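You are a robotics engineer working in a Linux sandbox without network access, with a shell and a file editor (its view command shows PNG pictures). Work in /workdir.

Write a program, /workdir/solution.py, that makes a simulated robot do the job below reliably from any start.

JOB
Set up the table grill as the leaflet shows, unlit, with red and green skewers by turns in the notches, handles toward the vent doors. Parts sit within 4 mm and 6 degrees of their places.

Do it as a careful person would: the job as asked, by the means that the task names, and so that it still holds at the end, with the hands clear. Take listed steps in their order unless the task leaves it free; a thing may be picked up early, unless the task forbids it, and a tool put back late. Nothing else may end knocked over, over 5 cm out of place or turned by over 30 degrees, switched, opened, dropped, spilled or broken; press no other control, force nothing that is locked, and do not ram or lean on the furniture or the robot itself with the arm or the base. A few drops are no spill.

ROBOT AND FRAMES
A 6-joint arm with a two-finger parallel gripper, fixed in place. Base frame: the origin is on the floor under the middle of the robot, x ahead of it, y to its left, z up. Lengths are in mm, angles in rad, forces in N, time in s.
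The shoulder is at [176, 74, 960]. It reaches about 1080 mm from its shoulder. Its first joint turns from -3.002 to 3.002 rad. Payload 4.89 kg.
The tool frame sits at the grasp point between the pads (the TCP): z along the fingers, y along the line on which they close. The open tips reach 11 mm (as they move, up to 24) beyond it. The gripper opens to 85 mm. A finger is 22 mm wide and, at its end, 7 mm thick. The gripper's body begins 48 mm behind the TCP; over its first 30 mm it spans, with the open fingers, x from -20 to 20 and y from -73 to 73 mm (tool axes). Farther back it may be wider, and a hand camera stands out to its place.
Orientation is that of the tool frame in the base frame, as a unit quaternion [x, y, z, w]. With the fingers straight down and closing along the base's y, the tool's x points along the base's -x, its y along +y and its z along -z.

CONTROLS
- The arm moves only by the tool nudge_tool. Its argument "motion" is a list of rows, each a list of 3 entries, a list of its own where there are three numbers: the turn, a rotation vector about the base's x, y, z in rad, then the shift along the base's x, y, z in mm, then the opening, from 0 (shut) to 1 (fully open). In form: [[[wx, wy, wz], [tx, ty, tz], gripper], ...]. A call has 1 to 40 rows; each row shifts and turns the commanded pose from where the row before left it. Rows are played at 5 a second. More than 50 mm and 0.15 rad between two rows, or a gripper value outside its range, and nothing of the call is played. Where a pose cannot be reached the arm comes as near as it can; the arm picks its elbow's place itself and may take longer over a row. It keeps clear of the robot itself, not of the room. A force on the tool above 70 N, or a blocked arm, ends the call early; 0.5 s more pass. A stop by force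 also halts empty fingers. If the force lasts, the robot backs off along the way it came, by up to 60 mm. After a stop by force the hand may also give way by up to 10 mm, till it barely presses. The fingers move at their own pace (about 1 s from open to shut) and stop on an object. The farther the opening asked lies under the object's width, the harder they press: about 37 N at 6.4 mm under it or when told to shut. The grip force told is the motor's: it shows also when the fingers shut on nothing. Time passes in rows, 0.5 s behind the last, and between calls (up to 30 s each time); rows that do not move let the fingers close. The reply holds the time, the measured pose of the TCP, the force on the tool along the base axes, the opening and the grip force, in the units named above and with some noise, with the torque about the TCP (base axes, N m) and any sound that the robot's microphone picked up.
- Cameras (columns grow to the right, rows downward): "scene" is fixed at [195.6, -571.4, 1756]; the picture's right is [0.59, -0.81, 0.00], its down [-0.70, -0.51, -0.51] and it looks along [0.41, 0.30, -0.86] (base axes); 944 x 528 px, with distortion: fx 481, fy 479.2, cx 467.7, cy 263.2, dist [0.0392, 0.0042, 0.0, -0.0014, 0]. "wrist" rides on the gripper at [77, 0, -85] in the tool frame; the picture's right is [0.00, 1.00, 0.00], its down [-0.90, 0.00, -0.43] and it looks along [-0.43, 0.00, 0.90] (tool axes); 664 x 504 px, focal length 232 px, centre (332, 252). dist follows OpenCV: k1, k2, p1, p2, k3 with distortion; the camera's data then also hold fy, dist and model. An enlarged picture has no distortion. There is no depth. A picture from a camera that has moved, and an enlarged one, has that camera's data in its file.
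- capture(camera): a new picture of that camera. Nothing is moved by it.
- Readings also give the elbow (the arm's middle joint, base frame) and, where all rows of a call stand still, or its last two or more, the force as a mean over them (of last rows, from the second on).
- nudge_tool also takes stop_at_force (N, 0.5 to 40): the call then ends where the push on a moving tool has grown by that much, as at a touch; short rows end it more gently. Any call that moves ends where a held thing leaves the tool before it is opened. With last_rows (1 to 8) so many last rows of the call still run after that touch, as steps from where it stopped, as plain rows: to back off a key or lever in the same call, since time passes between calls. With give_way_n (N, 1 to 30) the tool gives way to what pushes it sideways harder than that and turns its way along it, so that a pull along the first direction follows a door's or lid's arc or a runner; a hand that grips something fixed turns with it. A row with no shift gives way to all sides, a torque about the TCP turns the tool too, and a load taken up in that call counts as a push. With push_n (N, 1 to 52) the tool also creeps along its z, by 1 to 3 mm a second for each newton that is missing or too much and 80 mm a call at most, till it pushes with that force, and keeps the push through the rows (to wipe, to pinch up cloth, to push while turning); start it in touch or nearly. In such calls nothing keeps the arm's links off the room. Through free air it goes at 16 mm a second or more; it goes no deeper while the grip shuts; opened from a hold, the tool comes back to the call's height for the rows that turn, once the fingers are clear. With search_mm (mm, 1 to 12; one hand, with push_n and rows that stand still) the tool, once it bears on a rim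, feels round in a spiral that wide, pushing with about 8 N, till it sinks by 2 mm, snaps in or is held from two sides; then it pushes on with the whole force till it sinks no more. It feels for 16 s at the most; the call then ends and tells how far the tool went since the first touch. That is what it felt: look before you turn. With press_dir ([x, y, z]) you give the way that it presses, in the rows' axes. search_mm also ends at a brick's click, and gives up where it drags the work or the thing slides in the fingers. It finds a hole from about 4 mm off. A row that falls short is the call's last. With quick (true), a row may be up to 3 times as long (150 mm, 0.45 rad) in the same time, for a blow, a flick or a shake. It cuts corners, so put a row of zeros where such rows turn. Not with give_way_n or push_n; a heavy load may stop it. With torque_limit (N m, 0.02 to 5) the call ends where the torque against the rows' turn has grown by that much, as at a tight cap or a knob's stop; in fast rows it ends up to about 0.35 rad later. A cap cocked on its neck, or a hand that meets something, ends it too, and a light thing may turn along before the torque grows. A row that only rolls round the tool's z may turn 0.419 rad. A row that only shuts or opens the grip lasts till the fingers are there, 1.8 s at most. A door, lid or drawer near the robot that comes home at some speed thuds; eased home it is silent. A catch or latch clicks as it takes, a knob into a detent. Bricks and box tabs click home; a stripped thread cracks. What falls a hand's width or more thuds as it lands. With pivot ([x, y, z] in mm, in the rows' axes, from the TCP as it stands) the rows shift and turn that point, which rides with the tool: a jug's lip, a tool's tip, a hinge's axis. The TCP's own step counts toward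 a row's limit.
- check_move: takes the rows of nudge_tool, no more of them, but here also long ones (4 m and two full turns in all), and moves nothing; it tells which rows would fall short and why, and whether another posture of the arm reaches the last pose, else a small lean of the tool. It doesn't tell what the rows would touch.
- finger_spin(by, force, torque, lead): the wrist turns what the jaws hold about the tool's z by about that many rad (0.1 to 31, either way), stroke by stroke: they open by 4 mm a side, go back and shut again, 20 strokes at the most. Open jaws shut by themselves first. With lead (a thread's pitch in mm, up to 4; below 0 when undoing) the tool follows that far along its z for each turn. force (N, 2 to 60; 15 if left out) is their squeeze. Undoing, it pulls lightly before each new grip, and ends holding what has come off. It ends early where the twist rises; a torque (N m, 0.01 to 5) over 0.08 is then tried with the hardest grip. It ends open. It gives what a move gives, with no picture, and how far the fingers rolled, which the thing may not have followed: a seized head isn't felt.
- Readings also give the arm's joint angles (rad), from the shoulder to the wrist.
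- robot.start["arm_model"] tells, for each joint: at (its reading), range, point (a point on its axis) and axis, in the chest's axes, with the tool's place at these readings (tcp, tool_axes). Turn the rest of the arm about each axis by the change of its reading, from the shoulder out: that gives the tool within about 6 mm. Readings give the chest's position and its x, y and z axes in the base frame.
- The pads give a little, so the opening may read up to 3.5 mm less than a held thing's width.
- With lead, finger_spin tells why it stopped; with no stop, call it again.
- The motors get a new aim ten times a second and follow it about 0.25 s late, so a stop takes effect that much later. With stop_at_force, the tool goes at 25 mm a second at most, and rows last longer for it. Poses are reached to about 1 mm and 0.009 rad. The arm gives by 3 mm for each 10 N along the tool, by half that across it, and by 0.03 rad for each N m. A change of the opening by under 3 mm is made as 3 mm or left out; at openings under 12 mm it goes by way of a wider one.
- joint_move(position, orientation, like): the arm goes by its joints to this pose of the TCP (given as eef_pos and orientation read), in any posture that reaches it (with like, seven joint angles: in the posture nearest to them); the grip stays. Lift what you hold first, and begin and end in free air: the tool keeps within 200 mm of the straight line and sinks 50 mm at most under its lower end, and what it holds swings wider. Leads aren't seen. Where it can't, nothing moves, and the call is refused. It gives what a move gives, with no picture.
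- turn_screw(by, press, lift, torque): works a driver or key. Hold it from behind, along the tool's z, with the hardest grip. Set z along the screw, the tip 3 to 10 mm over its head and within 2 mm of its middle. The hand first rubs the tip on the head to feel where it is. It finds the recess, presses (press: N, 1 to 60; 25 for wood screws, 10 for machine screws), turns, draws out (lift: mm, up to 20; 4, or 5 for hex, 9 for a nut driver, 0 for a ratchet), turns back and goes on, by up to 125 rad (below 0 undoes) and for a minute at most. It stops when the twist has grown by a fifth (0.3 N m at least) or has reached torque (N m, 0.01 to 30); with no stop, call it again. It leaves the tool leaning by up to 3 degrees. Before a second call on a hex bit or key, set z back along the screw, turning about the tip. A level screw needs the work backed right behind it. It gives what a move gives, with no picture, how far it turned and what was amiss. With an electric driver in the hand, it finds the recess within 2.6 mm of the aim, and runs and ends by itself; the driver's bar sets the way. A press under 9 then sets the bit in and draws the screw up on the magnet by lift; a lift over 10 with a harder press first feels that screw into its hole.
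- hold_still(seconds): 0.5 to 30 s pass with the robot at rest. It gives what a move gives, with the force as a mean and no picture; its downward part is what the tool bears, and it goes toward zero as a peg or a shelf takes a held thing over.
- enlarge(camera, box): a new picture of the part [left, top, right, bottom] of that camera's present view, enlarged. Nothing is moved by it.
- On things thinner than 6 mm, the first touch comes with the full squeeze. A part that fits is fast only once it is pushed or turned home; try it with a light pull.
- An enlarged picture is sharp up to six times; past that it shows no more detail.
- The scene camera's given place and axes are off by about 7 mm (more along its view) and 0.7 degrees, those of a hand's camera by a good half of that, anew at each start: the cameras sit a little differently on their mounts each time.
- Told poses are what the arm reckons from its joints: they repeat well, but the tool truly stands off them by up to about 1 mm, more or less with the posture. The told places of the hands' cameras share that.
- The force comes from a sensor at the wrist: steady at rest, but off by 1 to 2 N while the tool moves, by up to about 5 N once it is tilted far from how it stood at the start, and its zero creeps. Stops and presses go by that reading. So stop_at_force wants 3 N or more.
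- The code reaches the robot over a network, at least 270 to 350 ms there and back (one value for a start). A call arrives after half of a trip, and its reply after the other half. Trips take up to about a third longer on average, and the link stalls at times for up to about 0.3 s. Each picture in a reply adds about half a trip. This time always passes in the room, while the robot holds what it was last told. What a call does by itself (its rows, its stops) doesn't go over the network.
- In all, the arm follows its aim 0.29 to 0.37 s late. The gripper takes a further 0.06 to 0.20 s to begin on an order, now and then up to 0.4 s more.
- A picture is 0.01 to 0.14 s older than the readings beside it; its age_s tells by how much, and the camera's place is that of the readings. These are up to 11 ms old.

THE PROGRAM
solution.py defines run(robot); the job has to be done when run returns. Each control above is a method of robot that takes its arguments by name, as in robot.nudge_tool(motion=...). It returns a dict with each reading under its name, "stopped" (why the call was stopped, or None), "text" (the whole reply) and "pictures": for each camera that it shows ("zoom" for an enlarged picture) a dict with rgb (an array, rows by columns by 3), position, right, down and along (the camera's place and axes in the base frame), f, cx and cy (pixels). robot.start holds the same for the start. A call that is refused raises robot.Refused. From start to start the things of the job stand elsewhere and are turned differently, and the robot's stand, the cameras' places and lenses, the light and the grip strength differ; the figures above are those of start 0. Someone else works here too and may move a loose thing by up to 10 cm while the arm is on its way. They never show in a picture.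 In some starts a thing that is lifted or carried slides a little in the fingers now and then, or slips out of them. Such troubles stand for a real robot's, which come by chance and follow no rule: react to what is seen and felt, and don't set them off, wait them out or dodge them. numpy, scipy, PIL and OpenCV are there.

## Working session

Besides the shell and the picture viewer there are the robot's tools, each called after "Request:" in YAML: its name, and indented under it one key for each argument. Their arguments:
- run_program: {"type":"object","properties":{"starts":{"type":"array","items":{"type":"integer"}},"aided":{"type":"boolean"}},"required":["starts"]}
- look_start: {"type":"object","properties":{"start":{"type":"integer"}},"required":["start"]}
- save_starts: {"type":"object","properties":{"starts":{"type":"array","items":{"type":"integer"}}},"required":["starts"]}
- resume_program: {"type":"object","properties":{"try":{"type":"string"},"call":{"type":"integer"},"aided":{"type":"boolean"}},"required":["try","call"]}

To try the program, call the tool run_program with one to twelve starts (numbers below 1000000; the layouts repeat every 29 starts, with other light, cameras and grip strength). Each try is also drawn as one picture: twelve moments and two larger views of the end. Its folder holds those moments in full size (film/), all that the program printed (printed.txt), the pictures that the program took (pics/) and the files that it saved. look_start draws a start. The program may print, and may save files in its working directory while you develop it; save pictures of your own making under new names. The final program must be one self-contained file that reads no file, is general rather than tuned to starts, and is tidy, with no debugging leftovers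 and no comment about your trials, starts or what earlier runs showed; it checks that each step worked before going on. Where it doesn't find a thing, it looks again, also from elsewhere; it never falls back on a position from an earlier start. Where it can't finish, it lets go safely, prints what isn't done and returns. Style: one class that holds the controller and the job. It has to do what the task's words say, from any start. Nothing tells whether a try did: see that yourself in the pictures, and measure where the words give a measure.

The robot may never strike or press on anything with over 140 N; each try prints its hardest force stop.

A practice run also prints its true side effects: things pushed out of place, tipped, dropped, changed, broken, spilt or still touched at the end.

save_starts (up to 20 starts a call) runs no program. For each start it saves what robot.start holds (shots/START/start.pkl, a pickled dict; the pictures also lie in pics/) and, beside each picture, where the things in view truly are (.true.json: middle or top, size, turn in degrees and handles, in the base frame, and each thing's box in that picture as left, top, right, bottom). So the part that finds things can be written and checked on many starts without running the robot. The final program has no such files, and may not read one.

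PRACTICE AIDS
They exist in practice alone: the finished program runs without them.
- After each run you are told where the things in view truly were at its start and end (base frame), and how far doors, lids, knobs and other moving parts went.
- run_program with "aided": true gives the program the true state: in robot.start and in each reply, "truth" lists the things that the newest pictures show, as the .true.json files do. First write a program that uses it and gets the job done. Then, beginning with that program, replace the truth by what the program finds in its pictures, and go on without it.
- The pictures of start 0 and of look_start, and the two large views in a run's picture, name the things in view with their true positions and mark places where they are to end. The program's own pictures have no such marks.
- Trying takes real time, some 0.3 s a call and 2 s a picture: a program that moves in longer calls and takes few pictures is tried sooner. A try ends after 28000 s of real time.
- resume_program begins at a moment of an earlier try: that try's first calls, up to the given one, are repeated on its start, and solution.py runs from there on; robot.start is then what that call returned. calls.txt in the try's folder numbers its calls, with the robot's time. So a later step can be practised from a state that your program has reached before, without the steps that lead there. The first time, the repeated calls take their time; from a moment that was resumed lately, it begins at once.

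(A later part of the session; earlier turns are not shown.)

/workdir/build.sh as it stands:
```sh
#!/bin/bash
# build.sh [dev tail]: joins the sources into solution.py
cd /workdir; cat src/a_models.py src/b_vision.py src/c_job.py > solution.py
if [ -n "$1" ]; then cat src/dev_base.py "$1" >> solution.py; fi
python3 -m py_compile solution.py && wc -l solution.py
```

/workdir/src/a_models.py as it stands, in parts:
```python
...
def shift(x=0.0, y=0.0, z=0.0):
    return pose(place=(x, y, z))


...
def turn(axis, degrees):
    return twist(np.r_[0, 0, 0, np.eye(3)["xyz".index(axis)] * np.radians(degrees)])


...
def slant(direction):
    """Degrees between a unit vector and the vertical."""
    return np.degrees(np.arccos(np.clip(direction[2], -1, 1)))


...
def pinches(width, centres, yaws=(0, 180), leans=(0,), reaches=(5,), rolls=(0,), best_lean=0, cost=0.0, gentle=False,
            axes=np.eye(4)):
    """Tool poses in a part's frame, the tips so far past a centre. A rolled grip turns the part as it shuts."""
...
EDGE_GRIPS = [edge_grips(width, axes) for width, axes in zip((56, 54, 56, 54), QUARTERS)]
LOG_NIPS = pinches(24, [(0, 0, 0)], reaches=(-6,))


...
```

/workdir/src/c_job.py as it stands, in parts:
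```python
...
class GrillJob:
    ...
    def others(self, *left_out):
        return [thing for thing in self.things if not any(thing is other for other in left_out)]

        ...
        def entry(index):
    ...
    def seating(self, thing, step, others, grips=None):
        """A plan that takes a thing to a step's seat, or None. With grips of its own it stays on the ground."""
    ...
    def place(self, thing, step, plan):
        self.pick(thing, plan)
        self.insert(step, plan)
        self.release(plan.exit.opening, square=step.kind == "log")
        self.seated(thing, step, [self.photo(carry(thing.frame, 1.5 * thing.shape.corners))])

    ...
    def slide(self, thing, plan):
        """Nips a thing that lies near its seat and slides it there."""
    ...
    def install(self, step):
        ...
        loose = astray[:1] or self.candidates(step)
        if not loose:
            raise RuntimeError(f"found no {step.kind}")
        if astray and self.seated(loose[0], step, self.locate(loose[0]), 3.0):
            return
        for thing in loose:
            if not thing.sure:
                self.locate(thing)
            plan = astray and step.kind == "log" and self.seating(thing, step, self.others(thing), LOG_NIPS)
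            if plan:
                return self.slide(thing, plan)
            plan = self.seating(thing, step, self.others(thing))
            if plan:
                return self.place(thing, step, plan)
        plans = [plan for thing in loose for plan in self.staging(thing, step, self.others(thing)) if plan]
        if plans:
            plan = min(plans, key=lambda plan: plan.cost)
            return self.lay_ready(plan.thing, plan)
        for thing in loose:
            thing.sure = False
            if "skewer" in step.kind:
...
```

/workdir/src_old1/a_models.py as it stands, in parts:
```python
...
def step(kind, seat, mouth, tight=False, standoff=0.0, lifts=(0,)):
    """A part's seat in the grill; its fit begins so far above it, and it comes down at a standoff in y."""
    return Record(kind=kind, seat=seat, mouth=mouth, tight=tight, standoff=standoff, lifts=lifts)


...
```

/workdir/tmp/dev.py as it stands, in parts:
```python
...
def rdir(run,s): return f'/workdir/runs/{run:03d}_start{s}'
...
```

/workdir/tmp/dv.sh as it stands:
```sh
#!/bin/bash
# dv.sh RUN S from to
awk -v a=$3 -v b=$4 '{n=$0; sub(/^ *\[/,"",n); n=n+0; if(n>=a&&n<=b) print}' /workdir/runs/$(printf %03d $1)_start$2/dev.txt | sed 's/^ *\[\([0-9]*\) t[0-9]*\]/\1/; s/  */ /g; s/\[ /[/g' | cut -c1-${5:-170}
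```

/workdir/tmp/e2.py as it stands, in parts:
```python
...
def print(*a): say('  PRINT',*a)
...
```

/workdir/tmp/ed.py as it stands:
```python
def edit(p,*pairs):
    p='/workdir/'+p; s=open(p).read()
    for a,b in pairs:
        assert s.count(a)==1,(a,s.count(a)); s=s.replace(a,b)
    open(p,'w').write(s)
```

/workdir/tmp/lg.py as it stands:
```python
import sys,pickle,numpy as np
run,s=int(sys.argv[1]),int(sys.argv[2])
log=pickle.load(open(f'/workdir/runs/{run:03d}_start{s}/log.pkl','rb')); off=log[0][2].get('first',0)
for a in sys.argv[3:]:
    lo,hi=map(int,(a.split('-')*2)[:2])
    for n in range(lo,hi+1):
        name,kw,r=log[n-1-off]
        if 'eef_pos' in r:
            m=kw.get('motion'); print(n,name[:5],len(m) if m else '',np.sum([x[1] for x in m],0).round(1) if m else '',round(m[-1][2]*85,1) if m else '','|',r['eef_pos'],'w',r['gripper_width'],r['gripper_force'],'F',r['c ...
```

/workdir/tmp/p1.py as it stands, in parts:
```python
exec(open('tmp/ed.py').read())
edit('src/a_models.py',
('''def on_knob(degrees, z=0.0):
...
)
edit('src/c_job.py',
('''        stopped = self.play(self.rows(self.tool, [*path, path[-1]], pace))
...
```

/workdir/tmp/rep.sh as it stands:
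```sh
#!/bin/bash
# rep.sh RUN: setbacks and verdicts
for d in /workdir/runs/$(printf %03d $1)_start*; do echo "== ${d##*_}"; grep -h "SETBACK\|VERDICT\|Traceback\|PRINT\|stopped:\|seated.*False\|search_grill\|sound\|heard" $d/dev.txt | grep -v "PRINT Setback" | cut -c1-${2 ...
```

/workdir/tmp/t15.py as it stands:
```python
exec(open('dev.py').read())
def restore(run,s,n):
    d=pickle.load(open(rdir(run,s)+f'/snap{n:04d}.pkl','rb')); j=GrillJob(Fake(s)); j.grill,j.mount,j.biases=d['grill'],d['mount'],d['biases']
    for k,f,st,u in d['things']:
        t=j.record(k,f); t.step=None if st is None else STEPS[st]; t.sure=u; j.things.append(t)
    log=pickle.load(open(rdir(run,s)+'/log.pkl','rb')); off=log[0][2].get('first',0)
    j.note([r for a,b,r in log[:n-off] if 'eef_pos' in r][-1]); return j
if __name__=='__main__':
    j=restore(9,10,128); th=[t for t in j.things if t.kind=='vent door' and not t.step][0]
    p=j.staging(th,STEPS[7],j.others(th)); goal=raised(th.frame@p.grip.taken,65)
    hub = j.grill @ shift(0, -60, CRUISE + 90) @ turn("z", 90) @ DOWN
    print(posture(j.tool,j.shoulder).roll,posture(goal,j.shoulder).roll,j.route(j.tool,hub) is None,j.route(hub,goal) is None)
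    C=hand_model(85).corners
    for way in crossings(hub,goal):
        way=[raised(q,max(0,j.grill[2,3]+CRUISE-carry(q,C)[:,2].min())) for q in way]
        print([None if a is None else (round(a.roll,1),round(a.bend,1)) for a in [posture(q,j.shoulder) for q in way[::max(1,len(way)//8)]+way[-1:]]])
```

```bash
cd /workdir; bash tmp/rep.sh 19 230; bash tmp/dv.sh 19 6 140 225 150
```

```text
== start10
  PRINT /workdir/runs/019_start10
[127 t278]    SETBACK the fingers didn't get the log
  PRINT The grill is set up.
VERDICT ash 1.6 | fir 1.1 | log 1.4 | log 0.9 | log 1.2 | log 0.7 | ven 0.5 | ven 0.8 | rai 1.1 | rai 1.1 | gla 1.0 | red 1.3 | gre 1.4 | red ? | gre 1.6 | red 1.2 | gre ?
== start12
  PRINT /workdir/runs/019_start12
  PRINT The grill is set up.
VERDICT ash 1.0 | fir 0.5 | log 0.9 | log 1.5 | log 1.0 | log 0.6 | ven 0.8 | ven 1.0 | rai 0.1 | rai 0.2 | gla 1.2 | red 1.1 | gre 1.1 | red ? | gre 1.3 | red 1.4 | gre ?
== start16
  PRINT /workdir/runs/019_start16
    [92] stopped: stopped in row 2: the held thing left the tool; the commanded pose is now the measured one [0.2, -0.7, 0.0] [0.07, 0.0, 0.01]
[184 t385]  search_grill [(array([-295.16, -144.75,   -0.13,    2.36,    0.47,   -0.03]), np.float64(0.57))]
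[480 t955]  seated red skewer 3 False 0.7 [-0.39 -2.88  2.18 -0.16 -2.54  0.24]
  PRINT The grill is set up.
VERDICT ash 0.6 | fir 1.4 | log 0.6 | log 0.7 | log 0.5 | log 0.5 | ven 1.1 | ven 1.5 t4 | rai 0.9 | rai 0.4 | gla 2.0 | red 1.2 | gre 1.4 | red ? | gre 2.0 | red 1.8 | gre ?
== start17
  PRINT /workdir/runs/019_start17
[479 t1047]    SETBACK the fingers touched something on their way down
  PRINT The grill is set up.
VERDICT ash 0.7 | fir 1.0 | log 2.1 | log 0.6 | log 1.3 | log 0.7 | ven 0.5 | ven 0.7 | rai 0.4 | rai 0.5 | gla 0.8 | red 1.1 | gre 1.1 | red ? | gre 1.1 | red 1.0 | gre ?
== start2
  PRINT /workdir/runs/019_start2
[62 t149]    SETBACK the fingers didn't get the fire grate
[118 t262]  seated log 1 False 0.58 [ 0.82  4.79 -0.02 -0.02 -0.    0.18]
[122 t272]  seated log 2 False 0.64 [ 0.12  5.08 -0.87 -0.12 -0.1   0.05]
[122 t272]    SETBACK found no way to take the log
[126 t286]  seated log 2 False 0.61 [0.4  4.65 0.55 0.16 1.   0.46]
[126 t286]    SETBACK found no way to take the log
[130 t296]  seated log 2 False 0.72 [ 0.04  4.88 -0.09  0.23  0.16  0.11]
[130 t296]    SETBACK found no way to take the log
[134 t309]  seated log 2 False 0.61 [-0.15  5.08 -0.81  0.    0.07  0.  ]
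[134 t309]    SETBACK found no way to take the log
[138 t321]  seated log 2 False 0.63 [ 0.19  5.   -0.56 -0.01  0.06  0.14]
[138 t321]    SETBACK found no way to take the log
[142 t334]  seated log 2 False 0.61 [0.54 4.71 0.38 0.07 1.09 0.54]
[142 t334]    SETBACK found no way to take the log
[146 t344]  seated log 2 False 0.71 [ 0.15  4.92 -0.14  0.24  0.02  0.06]
[146 t344]    SETBACK found no way to take the log
[211 t474]  seated log 1 False 0.46 [-5.43  0.41 -0.01  0.01 -0.    0.19]
[215 t483]  seated log 2 False 0.61 [-5.8   0.72 -0.9   0.48 -0.1   0.22]
    [221] stopped: stopped in row 5: the held thing left the tool; the commanded pose is now the measured one [0.3, 0.3, 0.1] [-0.02, 0.02, 0.0]
[233 t530]  seated log 2 False 0.63 [ 1.    4.91  0.73  1.1  -0.57 -0.03]
[237 t542]  seated log 2 False 0.62 [ 0.84  4.71  0.11 -0.32 -0.46 -0.1 ]
[237 t542]    SETBACK found no way to take the log
[241 t554]  seated log 2 False 0.62 [ 0.56  4.96 -0.52 -0.05 -0.26  0.01]
[241 t554]    SETBACK found no way to take the log
[245 t567]  seated log 2 False 0.62 [ 0.55  4.87 -0.28 -0.14  1.25  0.49]
[245 t567]    SETBACK found no way to take the log
[249 t578]  seated log 2 False 0.72 [-0.07  4.88 -0.12  0.37  0.12  0.11]
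[249 t578]    SETBACK found no way to take the log
[253 t590]  seated log 2 False 0.6 [ 0.49  5.09 -0.88 -0.17  0.36  0.16]
[253 t590]    SETBACK found no way to take the log
[257 t602]  seated log 2 False 0.61 [ 0.48  4.93 -0.43 -0.03 -0.09  0.03]
[257 t602]    SETBACK found no way to take the log
[261 t616]  seated log 2 False 0.62 [0.47 4.79 0.1  0.13 1.01 0.48]
[261 t616]    SETBACK found no way to take the log
[265 t626]  seated log 2 False 0.73 [ 0.1   4.94 -0.32  0.33 -0.13  0.02]
[265 t626]    SETBACK found no way to take the log
[281 t678]  search_grill [(array([-294.77, -144.13,   -0.25,    2.67,    0.22,   -0.13]), np.float64(0.54))]
  PRINT Not in place: log
VERDICT ash 2.8[-0.0, 2.8, -0.0] | fir 1.5 | log 6.9[0.0, 6.8, -0.5] | log 1.3 | log 1.2 | log 1.5 | ven 1.7 | ven 1.8 | rai 1.1 | rai 1.2 | gla 1.5 | red 1.0 | gre 1.1 | red ? | gre 1.3 | red 1.3 | gre ?
== start6
  PRINT /workdir/runs/019_start6
    [30] stopped: stopped in row 4: the held thing left the tool; the commanded pose is now the measured one [-0.1, -0.1, -0.6] [0.0, -0.03, -0.03]
[30 t88]    SETBACK the ash pan slipped out of the fingers
[96 t234]    SETBACK the fingers touched something on their way down
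[151 t352]  seated log 1 False 0.56 [ 3.52  3.37 -0.02 -0.   -0.01  0.28]
[155 t362]  seated log 2 False 0.67 [ 2.53  3.54 -0.84 -0.22 -2.22 -0.57]
[191 t441]  seated log 1 False 0.52 [ 3.64 -4.5  -0.03 -0.   -0.01  0.05]
[195 t452]  seated log 2 False 0.77 [ 4.17 -4.34 -0.49  0.02 -0.29 -0.04]
[195 t452]    SETBACK found no way to take the log
[199 t465]  seated log 2 False 0.69 [ 4.37 -4.44 -0.2   0.2   0.26  0.08]
[199 t465]    SETBACK found no way to take the log
[203 t475]  seated log 2 False 0.72 [ 4.07 -4.58  0.48  0.03  0.11  0.03]
[203 t475]    SETBACK found no way to take the log
[207 t488]  seated log 2 False 0.75 [ 4.03 -4.42 -0.4   0.02 -0.24 -0.05]
[207 t488]    SETBACK found no way to take the log
[211 t499]  seated log 2 False 0.75 [ 4.14 -4.36 -0.39  0.14 -0.15  0.01]
[211 t499]    SETBACK found no way to take the log
[215 t512]  seated log 2 False 0.72 [ 4.3  -4.51 -0.31 -0.08  0.38  0.17]
[215 t512]    SETBACK found no way to take the log
[219 t523]  seated log 2 False 0.74 [ 4.02 -4.48 -0.14  0.06 -0.19 -0.01]
[219 t523]    SETBACK found no way to take the log
  PRINT Not in place: log, log, vent door, vent door, rail, rail, glaze pot, red skewer, green skewer, red skewer, green skewer, red skewer, green skewer
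VERDICT ash 0.6 | fir 0.8 | log 0.6 | log 2.0 | log 6.7[4.3, -5.1, -0.5] | log ? | ven ? | ven ? | rai ? | rai ? | gla ? | red ? | gre ? | red ? | gre ? | red ? | gre ?
== start8
  PRINT /workdir/runs/019_start8
    [104] stopped: stopped in row 2: the held thing left the tool; the commanded pose is now the measured one [0.4, 0.1, 0.4] [-0.01, 0.05, -0.02]
[182 t395]  seated log 2 False 0.67 [ 2.79  0.63  2.23  1.36 -0.07 -0.04]
    [225] stopped: stopped in row 12: the held thing left the tool; the commanded pose is now the measured one [0.6, 0.7, -0.3] [-0.09, 0.1, 0.0]
    [225] heard: thud
[225 t514]    SETBACK the vent door slipped out of the fingers
  PRINT The grill is set up.
VERDICT ash 0.3 | fir 1.2 | log 0.9 | log 1.1 | log 0.6 | log 0.7 | ven 0.7 | ven 1.1 | rai 0.5 | rai 1.0 | gla 1.6 | red 1.0 | gre 1.1 | red ? | gre 1.2 | red 1.5 | gre ?
140 regard 0.75 slide [-0.14 -0.07 0.33 -0.07 0.6 -0.05]
141 grill 0.89 [0.47 -0.27 0.12 0.03]
144 lower False 51.7 went [-0.6 -0.4 -51.7] F [0.6, 0.0, -0.4] thing [62.75 23.39 74.65 -0.32 0.24 -179.79]
151 seated log 1 False 0.56 [3.52 3.37 -0.02 -0. -0.01 0.28]
151 INSTALL log [58. 20.3]
155 locate [60.76 23.63 67.73 -0.29 -2.66 -0.66] 0.68
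155 seated log 2 False 0.67 [2.53 3.54 -0.84 -0.22 -2.22 -0.57]
155 slide c6.0 in 1.4@30 out 3.0@30 [60.53 23.84 67.66 -0.22 -2.22 -0.57]
165 INSTALL log [58. 20.3]
169 locate [60.05 20.37 68.65 -0.48 -0.74 -0.13] 0.7
169 seated log 2 True 0.7 [1.85 0.12 -0.06 -0.44 -0.61 -0.08]
169 INSTALL log [-58. -20.3]
169 plan c5.2 w31 lean 0/0 roll -0.6/-1.5 in 10.0 out 2.0@32 lift 6 at [328.41 -135.39 13.4 ]
171 approach 0.77 [0.26 -0.35 -0.51 0.05 -0.39 -0.02]
177 picked width 30.8 cmd 0.0 N 38.9
179 regard 0.7 slide [-0.48 -0.07 0.15 0.02 -0.29 -0.09]
180 grill 0.88 [-0.17 -0.17 0.17 0.06]
184 lower False 52.1 went [-0.1 0.5 -51.4] F [0.2, 0.1, -0.1] thing [-54.68 -24.09 75.37 -0.13 -0.2 0.01]
191 seated log 1 False 0.52 [3.64 -4.5 -0.03 -0. -0.01 0.05]
191 INSTALL log [-58. -20.3]
195 locate [-53.91 -24.63 68.09 0.02 -0.34 -0.05] 0.77
195 seated log 2 False 0.77 [4.17 -4.34 -0.49 0.02 -0.29 -0.04]
195 SETBACK found no way to take the log
195 INSTALL log [-58. -20.3]
199 locate [-53.81 -24.64 68.45 0.24 0.3 0.16] 0.69
199 seated log 2 False 0.69 [4.37 -4.44 -0.2 0.2 0.26 0.08]
199 SETBACK found no way to take the log
199 INSTALL log [-58. -20.3]
203 locate [-53.89 -25. 69.35 0.02 0.11 0.06] 0.72
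203 seated log 2 False 0.72 [4.07 -4.58 0.48 0.03 0.11 0.03]
203 SETBACK found no way to take the log
203 INSTALL log [-58. -20.3]
207 locate [-53.83 -24.79 68.15 0.01 -0.28 -0.05] 0.75
207 seated log 2 False 0.75 [4.03 -4.42 -0.4 0.02 -0.24 -0.05]
207 SETBACK found no way to take the log
207 INSTALL log [-58. -20.3]
211 locate [-53.81 -24.73 68.05 0.15 -0.19 -0.01] 0.74
211 seated log 2 False 0.75 [4.14 -4.36 -0.39 0.14 -0.15 0.01]
211 SETBACK found no way to take the log
211 INSTALL log [-58. -20.3]
215 locate [-53.82 -24.72 68.07 -0.09 0.42 0.23] 0.72
215 seated log 2 False 0.72 [4.3 -4.51 -0.31 -0.08 0.38 0.17]
215 SETBACK found no way to take the log
215 INSTALL log [-58. -20.3]
219 locate [-54. -24.77 68.64 0.06 -0.22 -0.01] 0.74
219 seated log 2 False 0.74 [4.02 -4.48 -0.14 0.06 -0.19 -0.01]
219 SETBACK found no way to take the log
```

```bash
cd /workdir && bash tmp/dv.sh 19 10 119 133 120; echo; bash tmp/dv.sh 19 2 55 68 120; echo; bash tmp/dv.sh 19 17 468 492 130; python3 tmp/lg.py 19 17 477-479 | cut -c1-200; echo;  bash tmp/dv.sh 19 6 88 102 130; python3 tmp/lg.py 19 6 96 | cut -c1-200; echo; bash tmp/dv.sh 19 8 186 250 130 | grep -v "grill 0"; python3 tmp/lg.py 19 8 222-225 | cut -c1-160
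```

```text
120 seated log 1 True 0.51 [0.73 -0.42 -0. -0.01 -0.01 0.05]
120 INSTALL log [-58. -20.3]
120 plan c5.1 w31 lean 0/0 roll -0.8/-1.5 in 10.0 out 2.0@32 lift 6 at [328.04 -135.05 13.4 ]
122 approach 0.76 [-0.41 0.35 -0.64 0.04 -0.18 -0.04]
127 SETBACK the fingers didn't get the log
127 INSTALL log [-58. -20.3]

55 seated ash pan 1 True 0.68 [-0. -0.43 0.19 0.01 0.01 -0.41]
55 INSTALL fire grate [0. 0.]
55 plan c2.0 w12 lean 0/0 roll -1.2/-0.0 in 7.1 out 5.0@22 lift 0 at [-240.02 24.12 -0. ]
57 approach 0.72 [-0.72 -0.17 -0.02 -0.04 -0.24 -0.01]
62 SETBACK the fingers didn't get the fire grate
62 INSTALL fire grate [0. 0.]

469 INSTALL red skewer [57. 0.]
474 locate [168.94 56.56 10. 0. 0. 30.91] 0.78
474 plan c2.0 w9 lean 0/0 roll -0.8/0.0 in 6.0 out 5.0@19 lift 0 at [168.94 56.56 10. ]
476 approach 0.85 [0.28 -0.64 -0.83 -0.56 -0.16 -0. ]
479 lower True 41.9 went [0.4 0.4 -28.3] F [-0.6, 0.3, 1.6]
479 SETBACK the fingers touched something on their way down
479 INSTALL red skewer [57. 0.]
488 locate [210.42 -33.22 10. 0. 0. 34.89] 0.73
488 plan c2.3 w9 lean 0/0 roll -1.0/0.0 in 6.0 out 5.0@19 lift 0 at [210.42 -33.22 10. ]
490 approach 0.86 [-0.34 -0.98 -0.79 -0.61 -0.11 0.1 ]
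477 nudge 2 [0. 0. 0.] 29.0 | [480.3, -506.1, 842.4] w 28.9 0.0 F [-0.6, 0.6, 0.9] [-0.07, -0.08, 0.02] 
478 nudge 3 [ -0.3   0.2 -22.4] 29.0 | [480.0, -505.4, 819.9] w 28.5 0.0 F [-0.5, 0.2, 1.2] [-0.02, -0.05, 0.03] 
479 nudge 9 [  0.    0.  -41.9] 29.0 | [480.0, -506.0, 791.6] w 28.5 0.0 F [-0.6, 0.3, 1.6] [-0.07, -0.07, 0.02] stopped in row 8: the force on the tool changed by as much a

91 seated fire grate 1 True 0.73 [-0.06 -0.28 -0.02 -0.02 -0. 0.2 ]
91 INSTALL log [-58. 20.3]
91 plan c5.0 w31 lean 0/0 roll -0.4/-1.5 in 10.0 out 2.0@32 lift 6 at [200.23 -135.38 13.4 ]
93 approach 0.79 [0.01 -0.32 -0.64 0.06 -0.18 -0.03]
96 lower True 41.3 went [-0. 0.4 -28.3] F [0.7, 0.0, 0.9]
96 SETBACK the fingers touched something on their way down
96 INSTALL log [-58. 20.3]
96 nudge 9 [  0.    0.  -41.3] 51.0 | [591.8, -70.1, 794.9] w 51.2 0.3 F [0.7, 0.0, 0.9] [0.01, 0.07, -0.01] stopped in row 9: the force on the tool changed by as much a

186 locate [-58.2 -20.34 69.31 0.26 -0.05 179.97] 0.61
186 seated log 2 True 0.61 [-0.21 0.1 0.68 -0.06 0.51 -0.01]
186 INSTALL vent door [-60. -80.2]
190 locate [-391.37 -209.07 -2.97 43.93 52.14 111.04] 0.79
194 locate [-497.48 -132.35 -6.88 53.29 38.22 64.7 ] 0.83
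194 plan c3.4 w56 lean 27/67 roll -0.5/0.0 in 5.4 out 5.0@66 lift 0 at [-497.48 -132.35 -6.88]
196 approach 0.75 [0. 0. 0. -0. 0. 0.]
202 picked width 56.0 cmd 0.0 N 26.5
204 regard 0.68 slide [1.26 0.01 -1.84 -0.11 -2.33 0.18]
208 lower True 25 went [-0.2 0.4 -24. ] F [1.4, 0.9, 0.6] thing [326.74 -143.59 1.29 -31.54 8.12 -29.01]
212 INSTALL vent door [-60. -80.2]
216 locate [325.29 -145.58 3.12 -88.77 23.31 -24.37] 0.82
216 plan c2.0 w16 lean 56/36 roll 0.0/0.2 in 6.2 out 5.0@26 lift 0 at [325.29 -145.58 3.12]
218 approach 0.76 [-0. 0. 0. 0. 0. 0.]
224 picked width 16.0 cmd 0.0 N 16.2
 [225] stopped: stopped in row 12: the held thing left the tool; the commanded pose is now the measured one [0.6, 0.7, -0.3] [-0.0
 [225] heard: thud
225 SETBACK the vent door slipped out of the fingers
225 INSTALL vent door [-60. -80.2]
236 stock rail:0.89 rail:0.88 green:0.74 vent :0.72 green:0.71 green:0.71 red s:0.69 red s:0.69 red s:0.68 glaze:0.62 vent :0.61
240 locate [185.93 -98.82 2.33 -89.72 12.31 -11.37] 0.81
240 plan c4.5 w16 lean 55/36 roll 0.0/0.2 in 1.8 out 5.0@26 lift 0 at [185.93 -98.82 2.33]
242 approach 0.8 [-0. -0. 0. -0. 0. -0.]
248 picked width 16.0 cmd 0.0 N 16.9
250 regard 0.76 slide [-1.79 -0.09 -0.24 0.31 -0.55 -0. ]
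222 nudge 2 [0. 0. 0.] 12.0 | [578.1, 315.2, 778.7] w 16.0 16.3 F [1.2, 1.3, -0.1] [-0.05, 0.16, 0.21] 
223 nudge 2 [0. 0. 0.] 0.0 | [578.1, 315.3, 778.8] w 16.0 15.8 F [1.3, 1.3, -0.3] [-0.06, 0.17, 0.21] 
224 nudge 4 [ 0.  0. 25.] 0.0 | [578.8, 315.8, 803.3] w 16.0 16.2 F [1.4, 1.5, -0.9] [-0.06, 0.13, 0.2] 
225 nudge 24 [-311.5  277.    83. ] 0.0 | [428.9, 448.3, 964.1] w 0.0 20.7 F [0.6, 0.7, -0.3] [-0.09, 0.1, 0.0] stopped in row 12: the held thing left the tool;
```

```bash
cd /workdir && python3 - <<'E'
exec(open('tmp/ed.py').read())
edit('src/a_models.py',
('''LOG_NIPS = pinches(24, [(0, 0, 0)], reaches=(-6,))
''','''LOG_NIPS = [grip for roll in (0, -7, 7, -14, 14, -21, 21) for width, above in ((24, 6), (21, 9)) for grip in pinches(
    width, [(0, 0, 0)], reaches=(-above,), cost=0.05 * abs(roll) + 0.2 * above, axes=turn("x", roll))]
'''))
E
cd tmp; ls ../runs/019_start12/snap* | head -9 | tail -4; cat > t25.py <<'E'
exec(open('t15.py').read().split("if __name__")[0])
import glob
n=int(sorted(glob.glob(rdir(19,12)+'/snap*'))[6][-8:-4]); j=restore(19,12,n)
logs=[t for t in j.things if t.kind=='log']
for t in logs: t.frame=j.grill@t.step.seat
for t in logs[1:3]:
    st=t.step; t.step=None; sg=np.sign(st.seat[1,3]); sx=np.sign(st.seat[0,3])
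    for dx,dy,a in ((0,3,0),(0,5,0),(0,8,0),(0,11,0),(0,15,0),(0,-3.5,0),(0,-6,0),(8,0,0),(-15,2,0),(0,3,8),(0,6,14),(0,0,7)):
        t.frame=j.grill@shift(dx*sx,dy*sg)@st.seat@turn('z',a)
        p=j.seating(t,st,j.others(t),LOG_NIPS); q=j.seating(t,st,j.others(t))
        print((dx,dy,a),p and (round(p.cost,1),p.grip.width,round(slant(-p.grip.taken[:3,2])),round(p.entry.room,1),p.entry.opening,round(p.exit.room,1)),q and round(q.cost,1))
    t.step=st; t.frame=j.grill@st.seat
E
OMP_NUM_THREADS=1 python3 t25.py | sed 's/np.float64//g'
```

```text
../runs/019_start12/snap0141.pkl
../runs/019_start12/snap0164.pkl
../runs/019_start12/snap0168.pkl
../runs/019_start12/snap0193.pkl
(0, 3, 0) ((5.6), 21, 7, 4.5, 30.0, 3) None
(0, 5, 0) ((6.2), 21, 7, (3.0), 30.0, 3) None
(0, 8, 0) ((7.2), 21, 14, (3.3), 30.0, 2) None
(0, 11, 0) ((8.7), 21, 14, (1.7), 27, 2) None
(0, 15, 0) None None
(0, -3.5, 0) ((5.6), 21, 0, (3.5), 30.0, 3) None
(0, -6, 0) ((6.1), 21, 0, (2.6), 27, 3) None
(8, 0, 0) ((5.0), 24, 0, (3.5), 33.0, 3) None
(-15, 2, 0) ((5.2), 24, 0, 3, 30, 3) None
(0, 3, 8) ((5.7), 21, 7, (4.2), 30.0, 3) None
(0, 6, 14) ((6.5), 21, 7, (2.4), 27, 3) None
(0, 0, 7) ((5.2), 24, 0, 3, 30, 3) None
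(0, 3, 0) ((5.7), 21, 7, 4.5, 30.0, 3) None
(0, 5, 0) ((6.2), 21, 7, (3.0), 30.0, 3) None
(0, 8, 0) ((7.3), 21, 14, (3.3), 30.0, 2) None
(0, 11, 0) ((8.8), 21, 14, (1.7), 27, 2) None
(0, 15, 0) None None
(0, -3.5, 0) ((5.7), 21, 0, (3.4), 30.0, 3) None
(0, -6, 0) ((6.4), 21, 0, (2.4), 27, 3) None
(8, 0, 0) ((5.0), 24, 0, (3.7), 33.0, 3) None
(-15, 2, 0) ((5.3), 24, 0, 3, 30, 3) None
(0, 3, 8) ((5.7), 21, 7, (4.2), 30.0, 3) None
(0, 6, 14) ((6.6), 21, 7, (2.4), 27, 3) None
(0, 0, 7) ((5.3), 24, 0, 3, 30, 3) None
```

```bash
cd /workdir && ls runs/019_start12 | grep -v snap; ls runs/019_start12/film; ls runs/019_start12/pics | tail -3; head -c 600 runs/019_start12/calls.txt; ls runs/008_start0 | head; python3 - <<'E'
exec(open('tmp/ed.py').read())
edit('src/c_job.py',
('''            plan = astray and step.kind == "log" and self.seating(thing, step, self.others(thing), LOG_NIPS)
            if plan:
                return self.slide(thing, plan)
            plan = self.seating(thing, step, self.others(thing))
''','''            on_grate = step.kind == "log" and abs(thing.frame[2, 3] - (self.grill @ step.seat)[2, 3]) < 4
            plan = on_grate and self.seating(thing, step, self.others(thing), LOG_NIPS)
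            if plan:
                return self.slide(thing, plan)
            plan = self.seating(thing, step, self.others(thing))
'''))
E
```

```text
cal.pkl
calls.txt
dev.txt
film
film.png
log.pkl
pics
printed.txt
solution.py
verdict.pkl
00_0s.png
01_37s.png
02_94s.png
03_120s.png
04_174s.png
05_245s.png
06_345s.png
07_502s.png
08_689s.png
09_807s.png
10_946s.png
11_1009s.png
532_zoom.png
534_scene.json
534_scene.png
1 5.3 s nudge_tool
2 5.7 s enlarge
3 9.8 s nudge_tool
4 10.2 s enlarge
5 15.9 s nudge_tool
6 16.2 s enlarge
7 21.4 s nudge_tool
8 21.7 s enlarge
9 26.6 s nudge_tool
10 27.0 s enlarge
11 32.0 s nudge_tool
12 32.3 s enlarge
13 36.7 s nudge_tool
14 37.0 s enlarge
15 40.6 s nudge_tool
16 40.9 s enlarge
17 44.3 s nudge_tool
18 44.6 s enlarge
19 47.8 s nudge_tool
20 48.1 s enlarge
21 51.4 s nudge_tool
22 51.8 s enlarge
23 76.7 s nudge_tool
24 77.0 s enlarge
25 79.0 s nudge_tool
26 80.5 s nudge_tool
27 83.3 s nudge_tool
28 85.7 s nudge_tool
29 87.3 s nudge_tool
30 89.0 s nudge_tool
31 94.0 s nudge_tocal.pkl
calls.txt
film
film.png
log.pkl
pics
printed.txt
solution.py
```

```bash
cd /workdir && python3 - <<'E'
exec(open('tmp/ed.py').read())
edit('src/c_job.py',
('''            on_grate = step.kind == "log" and abs(thing.frame[2, 3] - (self.grill @ step.seat)[2, 3]) < 4
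            plan = on_grate and self.seating(thing, step, self.others(thing), LOG_NIPS)
            if plan:
                return self.slide(thing, plan)
            plan = self.seating(thing, step, self.others(thing))
            if plan:
                return self.place(thing, step, plan)
''','''            plan = self.seating(thing, step, self.others(thing))
            if plan:
                return self.place(thing, step, plan)
            if step.kind == "log" and abs(thing.frame[2, 3] - (self.grill @ step.seat)[2, 3]) < 4:
                plan = self.seating(thing, step, self.others(thing), LOG_NIPS)
                if plan:
                    return self.slide(thing, plan)
'''))
E
sed -i '/^print(os.getcwd())/d' tmp/e3.py; ./build.sh tmp/e3.py;  OMP_NUM_THREADS=1 python3 tmp/mock.py 16 0
```

```text
1648 solution.py
0 done 17 sim 797 cpu 19
```

Request:
run_program:
  starts: [31,35,42,43,44,38,34,40]
  aided: true

```text
start 31: the program ran to its end; ended at 1221 s after 567 calls; force stops 0; side effects: none; picture: runs/020_start31/film.png
truly, at the start (base frame, mm): table grill middle [615.0, -374.0, 803.0], turned -135.0 degrees; ash pan middle [935.0, -67.0, 759.0], turned 16.0 degrees; fire grate middle [785.0, -205.0, 759.0], turned -45.0 degrees; glaze pot middle [610.0, -97.0, 774.0], turned -66.0 degrees; charcoal log middle [361.0, -403.0, 761.0], turned -164.0 degrees; charcoal log middle [315.0, -448.0, 761.0], turned -164.0 degrees; charcoal log middle [270.0, -494.0, 761.0], turned -164.0 degrees; charcoal log middle [225.0, -539.0, 761.0], turned -164.0 degrees; vent door middle [796.0, 82.0, 746.0], turned 60.0 degrees; vent door middle [696.0, -38.0, 775.0], turned -135.0 degrees; notched rail middle [479.0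, -238.0, 759.0], turned -135.0 degrees; notched rail middle [507.0, -266.0, 759.0], turned -135.0 degrees; tuna skewer middle [528.0, -540.0, 758.0], turned -136.0 degrees; leek skewer middle [398.0, -609.0, 758.0], turned -135.0 degrees; tuna skewer middle [466.0, -541.0, 758.0], turned -135.0 degrees; leek skewer middle [364.0, -643.0, 758.0], turned -135.0 degrees
truly, at the end (base frame, mm): table grill middle [615.0, -374.0, 803.0], turned -135.0 degrees; ash pan middle [597.0, -357.0, 787.0], turned 45.0 degrees; fire grate middle [598.0, -357.0, 809.0], turned -135.0 degrees; glaze pot middle [674.0, -433.0, 840.0], turned -77.0 degrees; charcoal log middle [653.0, -331.0, 816.0], turned 121.0 degrees; charcoal log middle [571.0, -413.0, 816.0], turned 121.0 degrees; charcoal log middle [624.0, -302.0, 816.0], turned 121.0 degrees; charcoal log middle [542.0, -384.0, 816.0], turned 121.0 degrees; vent door middle [491.0, -336.0, 801.0], turned -135.0 degrees; vent door middle [576.0, -251.0, 801.0], turned -135.0 degrees; notched rail middle [565.0, -324.0, 859.0], turned -135.0 degrees; notched rail middle [630.0, -389.0, 859.0], turned -135.0 degrees; tuna skewer middle [543.0, -383.0, 864.0], turned -135.0 degrees; leek skewer middle [623.0, -302.0, 864.0], turned -135.0 degrees; tuna skewer middle [649.0, -274.0, 864.0], turned -135.0 degrees; leek skewer middle [569.0, -355.0, 864.0], turned -135.0 degrees

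start 35: the program ran to its end; ended at 1132 s after 556 calls; force stops 0; side effects: none; picture: runs/020_start35/film.png
truly, at the start (base frame, mm): table grill middle [758.0, 125.0, 803.0], turned -92.0 degrees; ash pan middle [823.0, 545.0, 759.0], turned -172.0 degrees; fire grate middle [764.0, 383.0, 759.0], turned 175.0 degrees; glaze pot middle [567.0, 325.0, 774.0], turned -92.0 degrees; charcoal log middle [591.0, -70.0, 761.0], turned -129.0 degrees; charcoal log middle [589.0, -134.0, 761.0], turned -129.0 degrees; charcoal log middle [587.0, -198.0, 761.0], turned -129.0 degrees; charcoal log middle [585.0, -262.0, 761.0], turned -129.0 degrees; vent door middle [606.0, 564.0, 757.0], turned 164.0 degrees; vent door middle [582.0, 381.0, 753.0], turned 177.0 degrees; notched rail middle [550.0, 94.0, 759.0], turned 92.0 degrees; notched rail middle [605.0, 130.0, 759.0], turned -92.0 degrees; tuna skewer middle [764.0, -50.0, 758.0], turned -92.0 degrees; leek skewer middle [759.0, -194.0, 758.0], turned -92.0 degrees; tuna skewer middle [762.0, -98.0, 758.0], turned -92.0 degrees; leek skewer middle [758.0, -242.0, 758.0], turned -92.0 degrees
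truly, at the end (base frame, mm): table grill middle [758.0, 125.0, 803.0], turned -92.0 degrees; ash pan middle [734.0, 125.0, 787.0], turned -92.0 degrees; fire grate middle [734.0, 126.0, 809.0], turned 88.0 degrees; glaze pot middle [842.0, 122.0, 840.0], turned -123.0 degrees; charcoal log middle [755.0, 182.0, 816.0], turned -174.0 degrees; charcoal log middle [753.0, 66.0, 816.0], turned -174.0 degrees; charcoal log middle [715.0, 184.0, 816.0], turned -174.0 degrees; charcoal log middle [711.0, 68.0, 816.0], turned -174.0 degrees; vent door middle [640.0, 69.0, 801.0], turned -92.0 degrees; vent door middle [645.0, 189.0, 801.0], turned -92.0 degrees; notched rail middle [687.0, 128.0, 859.0], turned -92.0 degrees; notched rail middle [780.0, 125.0, 859.0], turned -92.0 degrees; tuna skewer middle [710.0, 70.0, 864.0], turned -92.0 degrees; leek skewer middle [713.0, 184.0, 864.0], turned -92.0 degrees; tuna skewer middle [713.0, 222.0, 864.0], turned -92.0 degrees; leek skewer middle [710.0, 108.0, 864.0], turned -92.0 degrees

start 42: the program ran to its end; ended at 720 s after 249 calls; force stops 0; side effects: none; picture: runs/020_start42/film.png
truly, at the start (base frame, mm): table grill middle [706.0, 224.0, 803.0], turned -89.0 degrees; ash pan middle [780.0, 587.0, 759.0], turned -177.0 degrees; fire grate middle [702.0, 464.0, 759.0], turned 1.0 degrees; glaze pot middle [498.0, 424.0, 774.0], turned 147.0 degrees; charcoal log middle [550.0, 21.0, 761.0], turned -143.0 degrees; charcoal log middle [551.0, -43.0, 761.0], turned -143.0 degrees; charcoal log middle [552.0, -107.0, 761.0], turned -143.0 degrees; charcoal log middle [553.0, -171.0, 761.0], turned -143.0 degrees; vent door middle [519.0, 606.0, 775.0], turned -89.0 degrees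; vent door middle [496.0, 523.0, 747.0], turned -89.0 degrees; notched rail middle [513.0, 220.0, 759.0], turned -89.0 degrees; notched rail middle [553.0, 221.0, 759.0], turned -89.0 degrees; tuna skewer middle [721.0, 49.0, 758.0], turned -89.0 degrees; leek skewer middle [724.0, -95.0, 758.0], turned -89.0 degrees; tuna skewer middle [722.0, 1.0, 758.0], turned -89.0 degrees; leek skewer middle [724.0, -143.0, 758.0], turned -89.0 degrees
truly, at the end (base frame, mm): table grill middle [706.0, 224.0, 803.0], turned -89.0 degrees; ash pan middle [682.0, 224.0, 787.0], turned -88.0 degrees; fire grate middle [681.0, 223.0, 809.0], turned -89.0 degrees; glaze pot middle [498.0, 424.0, 774.0], turned 147.0 degrees; charcoal log middle [701.0, 282.0, 816.0], turned 115.0 degrees; charcoal log middle [703.0, 166.0, 816.0], turned 115.0 degrees; charcoal log middle [660.0, 281.0, 816.0], turned 115.0 degrees; charcoal log middle [662.0, 165.0, 816.0], turned 115.0 degrees; vent door middle [519.0, 606.0, 775.0], turned -89.0 degrees; vent door middle [496.0, 523.0, 747.0], turned -89.0 degrees; notched rail middle [513.0, 220.0, 759.0], turned -89.0 degrees; notched rail middle [553.0, 221.0, 759.0], turned -89.0 degrees; tuna skewer middle [721.0, 49.0, 758.0], turned -89.0 degrees; leek skewer middle [724.0, -95.0, 758.0], turned -89.0 degrees; tuna skewer middle [722.0, 1.0, 758.0], turned -89.0 degrees; leek skewer middle [724.0, -143.0, 758.0], turned -89.0 degrees

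start 43: the program ran to its end; ended at 1072 s after 524 calls; force stops 0; side effects: none; picture: runs/020_start43/film.png
truly, at the start (base frame, mm): table grill middle [583.0, -414.0, 803.0], turned -134.0 degrees; ash pan middle [861.0, -101.0, 759.0], turned -73.0 degrees; fire grate middle [750.0, -242.0, 759.0], turned -44.0 degrees; glaze pot middle [607.0, -152.0, 774.0], turned -134.0 degrees; charcoal log middle [329.0, -446.0, 761.0], turned -165.0 degrees; charcoal log middle [284.0, -492.0, 761.0], turned -165.0 degrees; charcoal log middle [240.0, -538.0, 761.0], turned -165.0 degrees; charcoal log middle [195.0, -584.0, 761.0], turned -165.0 degrees; vent door middle [743.0, 53.0, 745.0], turned -75.0 degrees; vent door middle [659.0, -77.0, 775.0], turned -134.0 degrees; notched rail middle [444.0, -280.0, 759.0], turned -134.0 degrees; notched rail middle [449.0, -337.0, 759.0], turned -126.0 degrees; tuna skewer middle [469.0, -548.0, 758.0], turned -134.0 degrees; leek skewer middle [369.0, -651.0, 758.0], turned -134.0 degrees; tuna skewer middle [436.0, -582.0, 758.0], turned -134.0 degrees; leek skewer middle [336.0, -686.0, 758.0], turned -134.0 degrees
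truly, at the end (base frame, mm): table grill middle [583.0, -414.0, 803.0], turned -134.0 degrees; ash pan middle [564.0, -395.0, 787.0], turned -134.0 degrees; fire grate middle [565.0, -396.0, 809.0], turned -134.0 degrees; glaze pot middle [642.0, -472.0, 840.0], turned -146.0 degrees; charcoal log middle [510.0, -424.0, 816.0], turned 135.0 degrees; charcoal log middle [592.0, -341.0, 816.0], turned 135.0 degrees; charcoal log middle [620.0, -371.0, 816.0], turned 135.0 degrees; charcoal log middle [540.0, -452.0, 816.0], turned 135.0 degrees; vent door middle [458.0, -377.0, 800.0], turned -134.0 degrees; vent door middle [542.0, -290.0, 800.0], turned -134.0 degrees; notched rail middle [532.0, -364.0, 859.0], turned -134.0 degrees; notched rail middle [598.0, -429.0, 859.0], turned -134.0 degrees; tuna skewer middle [510.0, -423.0, 864.0], turned -134.0 degrees; leek skewer middle [590.0, -341.0, 864.0], turned -134.0 degrees; tuna skewer middle [616.0, -313.0, 864.0], turned -134.0 degrees; leek skewer middle [536.0, -395.0, 864.0], turned -134.0 degrees

start 44: the program ran to its end; ended at 682 s after 240 calls; force stops 0; side effects: none; picture: runs/020_start44/film.png
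truly, at the start (base frame, mm): table grill middle [593.0, -341.0, 803.0], turned -135.0 degrees; ash pan middle [912.0, -70.0, 759.0], turned -88.0 degrees; fire grate middle [762.0, -171.0, 759.0], turned -45.0 degrees; glaze pot middle [610.0, -62.0, 774.0], turned 56.0 degrees; charcoal log middle [338.0, -370.0, 761.0], turned -176.0 degrees; charcoal log middle [293.0, -415.0, 761.0], turned -176.0 degrees; charcoal log middle [248.0, -460.0, 761.0], turned -176.0 degrees; charcoal log middle [203.0, -505.0, 761.0], turned -176.0 degrees; vent door middle [737.0, 59.0, 775.0], turned -135.0 degrees; vent door middle [677.0, 35.0, 747.0], turned -131.0 degrees; notched rail middle [456.0, -205.0, 759.0], turned -135.0 degrees; notched rail middle [485.0, -233.0, 759.0], turned -135.0 degrees; tuna skewer middle [478.0, -473.0, 758.0], turned -135.0 degrees; leek skewer middle [376.0, -575.0, 758.0], turned -135.0 degrees; tuna skewer middle [444.0, -507.0, 758.0], turned -135.0 degrees; leek skewer middle [342.0, -609.0, 758.0], turned -135.0 degrees
truly, at the end (base frame, mm): table grill middle [593.0, -341.0, 803.0], turned -135.0 degrees; ash pan middle [575.0, -324.0, 787.0], turned -135.0 degrees; fire grate middle [576.0, -323.0, 809.0], turned -135.0 degrees; glaze pot middle [610.0, -62.0, 774.0], turned 56.0 degrees; charcoal log middle [630.0, -298.0, 816.0], turned 159.0 degrees; charcoal log middle [548.0, -380.0, 816.0], turned 159.0 degrees; charcoal log middle [519.0, -350.0, 816.0], turned 159.0 degrees; vent door middle [737.0, 59.0, 775.0], turned -135.0 degrees; vent door middle [677.0, 35.0, 747.0], turned -131.0 degrees; notched rail middle [456.0, -205.0, 759.0], turned -135.0 degrees; notched rail middle [485.0, -233.0, 759.0],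 turned -135.0 degrees; leek skewer middle [376.0, -575.0, 758.0], turned -135.0 degrees; tuna skewer middle [444.0, -507.0, 758.0], turned -135.0 degrees; leek skewer middle [342.0, -609.0, 758.0], turned -135.0 degrees; tuna skewer middle [410.0, -541.0, 758.0], turned -135.0 degrees; leek skewer middle [308.0, -643.0, 758.0], turned -135.0 degrees

start 38: the program ran to its end; ended at 763 s after 309 calls; force stops 0; side effects: none; picture: runs/020_start38/film.png
truly, at the start (base frame, mm): table grill middle [721.0, -410.0, 803.0], turned -135.0 degrees; ash pan middle [1024.0, -92.0, 759.0], turned -1.0 degrees; fire grate middle [891.0, -240.0, 759.0], turned -45.0 degrees; glaze pot middle [781.0, -131.0, 774.0], turned -30.0 degrees; charcoal log middle [467.0, -438.0, 761.0], turned -151.0 degrees; charcoal log middle [422.0, -484.0, 761.0], turned -151.0 degrees; charcoal log middle [376.0, -529.0, 761.0], turned -151.0 degrees; charcoal log middle [331.0, -574.0, 761.0], turned -151.0 degrees; vent door middle [901.0, 48.0, 750.0], turned -93.0 degrees; vent door middle [811.0, -38.0, 753.0], turned -14.0 degrees; notched rail middle [585.0, -274.0, 759.0], turned -135.0 degrees; notched rail middle [613.0, -302.0, 759.0], turned -135.0 degrees; tuna skewer middle [606.0, -542.0, 758.0], turned -135.0 degrees; leek skewer middle [504.0, -644.0, 758.0], turned -135.0 degrees; tuna skewer middle [572.0, -576.0, 758.0], turned -135.0 degrees; leek skewer middle [470.0, -678.0, 758.0], turned -135.0 degrees
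truly, at the end (base frame, mm): table grill middle [721.0, -410.0, 803.0], turned -135.0 degrees; ash pan middle [703.0, -392.0, 787.0], turned -135.0 degrees; fire grate middle [703.0, -392.0, 809.0], turned -135.0 degrees; glaze pot middle [781.0, -131.0, 774.0], turned -30.0 degrees; charcoal log middle [759.0, -366.0, 816.0], turned -64.0 degrees; charcoal log middle [676.0, -449.0, 816.0], turned -64.0 degrees; charcoal log middle [730.0, -338.0, 816.0], turned -64.0 degrees; charcoal log middle [648.0, -420.0, 816.0], turned -64.0 degrees; vent door middle [682.0, -286.0, 800.0], turned -135.0 degrees; vent door middle [811.0, -37.0, 753.0], turned -14.0 degrees; notched rail middle [585.0, -274.0, 759.0], turned -135.0 degrees; notched rail middle [613.0, -302.0, 759.0], turned -135.0 degrees; tuna skewer middle [606.0, -542.0, 758.0], turned -135.0 degrees; leek skewer middle [504.0, -644.0, 758.0], turned -135.0 degrees; tuna skewer middle [572.0, -576.0, 758.0], turned -135.0 degrees; leek skewer middle [470.0, -678.0, 758.0], turned -135.0 degrees

start 34: the program ran to its end; ended at 832 s after 312 calls; force stops 0; side effects: none; picture: runs/020_start34/film.png
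truly, at the start (base frame, mm): table grill middle [585.0, -339.0, 803.0], turned -136.0 degrees; ash pan middle [917.0, -72.0, 759.0], turned -3.0 degrees; fire grate middle [757.0, -172.0, 759.0], turned -46.0 degrees; glaze pot middle [600.0, -82.0, 774.0], turned -93.0 degrees; charcoal log middle [330.0, -363.0, 761.0], turned -178.0 degrees; charcoal log middle [284.0, -408.0, 761.0], turned -178.0 degrees; charcoal log middle [238.0, -452.0, 761.0], turned -178.0 degrees; charcoal log middle [192.0, -497.0, 761.0], turned -178.0 degrees; vent door middle [710.0, 48.0, 761.0], turned -82.0 degrees; vent door middle [636.0, 11.0, 747.0], turned -93.0 degrees; notched rail middle [451.0, -200.0, 759.0], turned -136.0 degrees; notched rail middle [479.0, -229.0, 759.0], turned -136.0 degrees; tuna skewer middle [468.0, -469.0, 758.0], turned -136.0 degrees; leek skewer middle [364.0, -569.0, 758.0], turned -136.0 degrees; tuna skewer middle [433.0, -503.0, 758.0], turned -136.0 degrees; leek skewer middle [330.0, -603.0, 758.0], turned -136.0 degrees
truly, at the end (base frame, mm): table grill middle [585.0, -339.0, 803.0], turned -136.0 degrees; ash pan middle [569.0, -321.0, 787.0], turned 44.0 degrees; fire grate middle [568.0, -321.0, 809.0], turned -136.0 degrees; glaze pot middle [600.0, -82.0, 774.0], turned -93.0 degrees; charcoal log middle [624.0, -296.0, 816.0], turned -33.0 degrees; charcoal log middle [542.0, -377.0, 816.0], turned -46.0 degrees; charcoal log middle [595.0, -267.0, 816.0], turned -33.0 degrees; charcoal log middle [511.0, -347.0, 816.0], turned -33.0 degrees; vent door middle [710.0, 48.0, 761.0], turned -82.0 degrees; vent door middle [636.0, 11.0, 747.0], turned -93.0 degrees; notched rail middle [451.0, -200.0, 759.0], turned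 -136.0 degrees; notched rail middle [479.0, -229.0, 759.0], turned -136.0 degrees; tuna skewer middle [468.0, -469.0, 758.0], turned -136.0 degrees; leek skewer middle [364.0, -569.0, 758.0], turned -136.0 degrees; tuna skewer middle [433.0, -503.0, 758.0], turned -136.0 degrees; leek skewer middle [330.0, -603.0, 758.0], turned -136.0 degrees

start 40: the program ran to its end; ended at 1278 s after 596 calls; force stops 0; side effects: none; picture: runs/020_start40/film.png
truly, at the start (base frame, mm): table grill middle [623.0, -436.0, 803.0], turned -135.0 degrees; ash pan middle [921.0, -138.0, 759.0], turned 127.0 degrees; fire grate middle [792.0, -266.0, 759.0], turned -45.0 degrees; glaze pot middle [645.0, -193.0, 774.0], turned 153.0 degrees; charcoal log middle [368.0, -465.0, 761.0], turned -165.0 degrees; charcoal log middle [323.0, -511.0, 761.0], turned -165.0 degrees; charcoal log middle [278.0, -556.0, 761.0], turned -165.0 degrees; charcoal log middle [233.0, -602.0, 761.0], turned -165.0 degrees; vent door middle [750.0, -5.0, 747.0], turned -102.0 degrees; vent door middle [749.0, -86.0, 761.0], turned -34.0 degrees; notched rail middle [485.0, -281.0, 759.0], turned 39.0 degrees; notched rail middle [514.0, -329.0, 759.0], turned -135.0 degrees; tuna skewer middle [508.0, -569.0, 758.0], turned -135.0 degrees; leek skewer middle [406.0, -671.0, 758.0], turned -135.0 degrees; tuna skewer middle [474.0, -603.0, 758.0], turned -135.0 degrees; leek skewer middle [372.0, -705.0, 758.0], turned -135.0 degrees
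truly, at the end (base frame, mm): table grill middle [623.0, -436.0, 803.0], turned -135.0 degrees; ash pan middle [606.0, -420.0, 787.0], turned 45.0 degrees; fire grate middle [605.0, -419.0, 809.0], turned -135.0 degrees; glaze pot middle [682.0, -495.0, 840.0], turned 144.0 degrees; charcoal log middle [662.0, -391.0, 816.0], turned -53.0 degrees; charcoal log middle [578.0, -475.0, 816.0], turned 127.0 degrees; charcoal log middle [632.0, -363.0, 816.0], turned 135.0 degrees; charcoal log middle [549.0, -447.0, 816.0], turned -53.0 degrees; vent door middle [584.0, -312.0, 800.0], turned -135.0 degrees; vent door middle [499.0, -397.0, 801.0], turned -135.0 degrees; notched rail middle [572.0, -386.0, 859.0], turned -135.0 degrees; notched rail middle [638.0, -451.0, 859.0], turned -135.0 degrees; tuna skewer middle [550.0, -445.0, 864.0], turned -135.0 degrees; leek skewer middle [630.0, -363.0, 864.0], turned -135.0 degrees; tuna skewer middle [656.0, -336.0, 864.0], turned -135.0 degrees; leek skewer middle [576.0, -417.0, 864.0], turned -135.0 degrees
```

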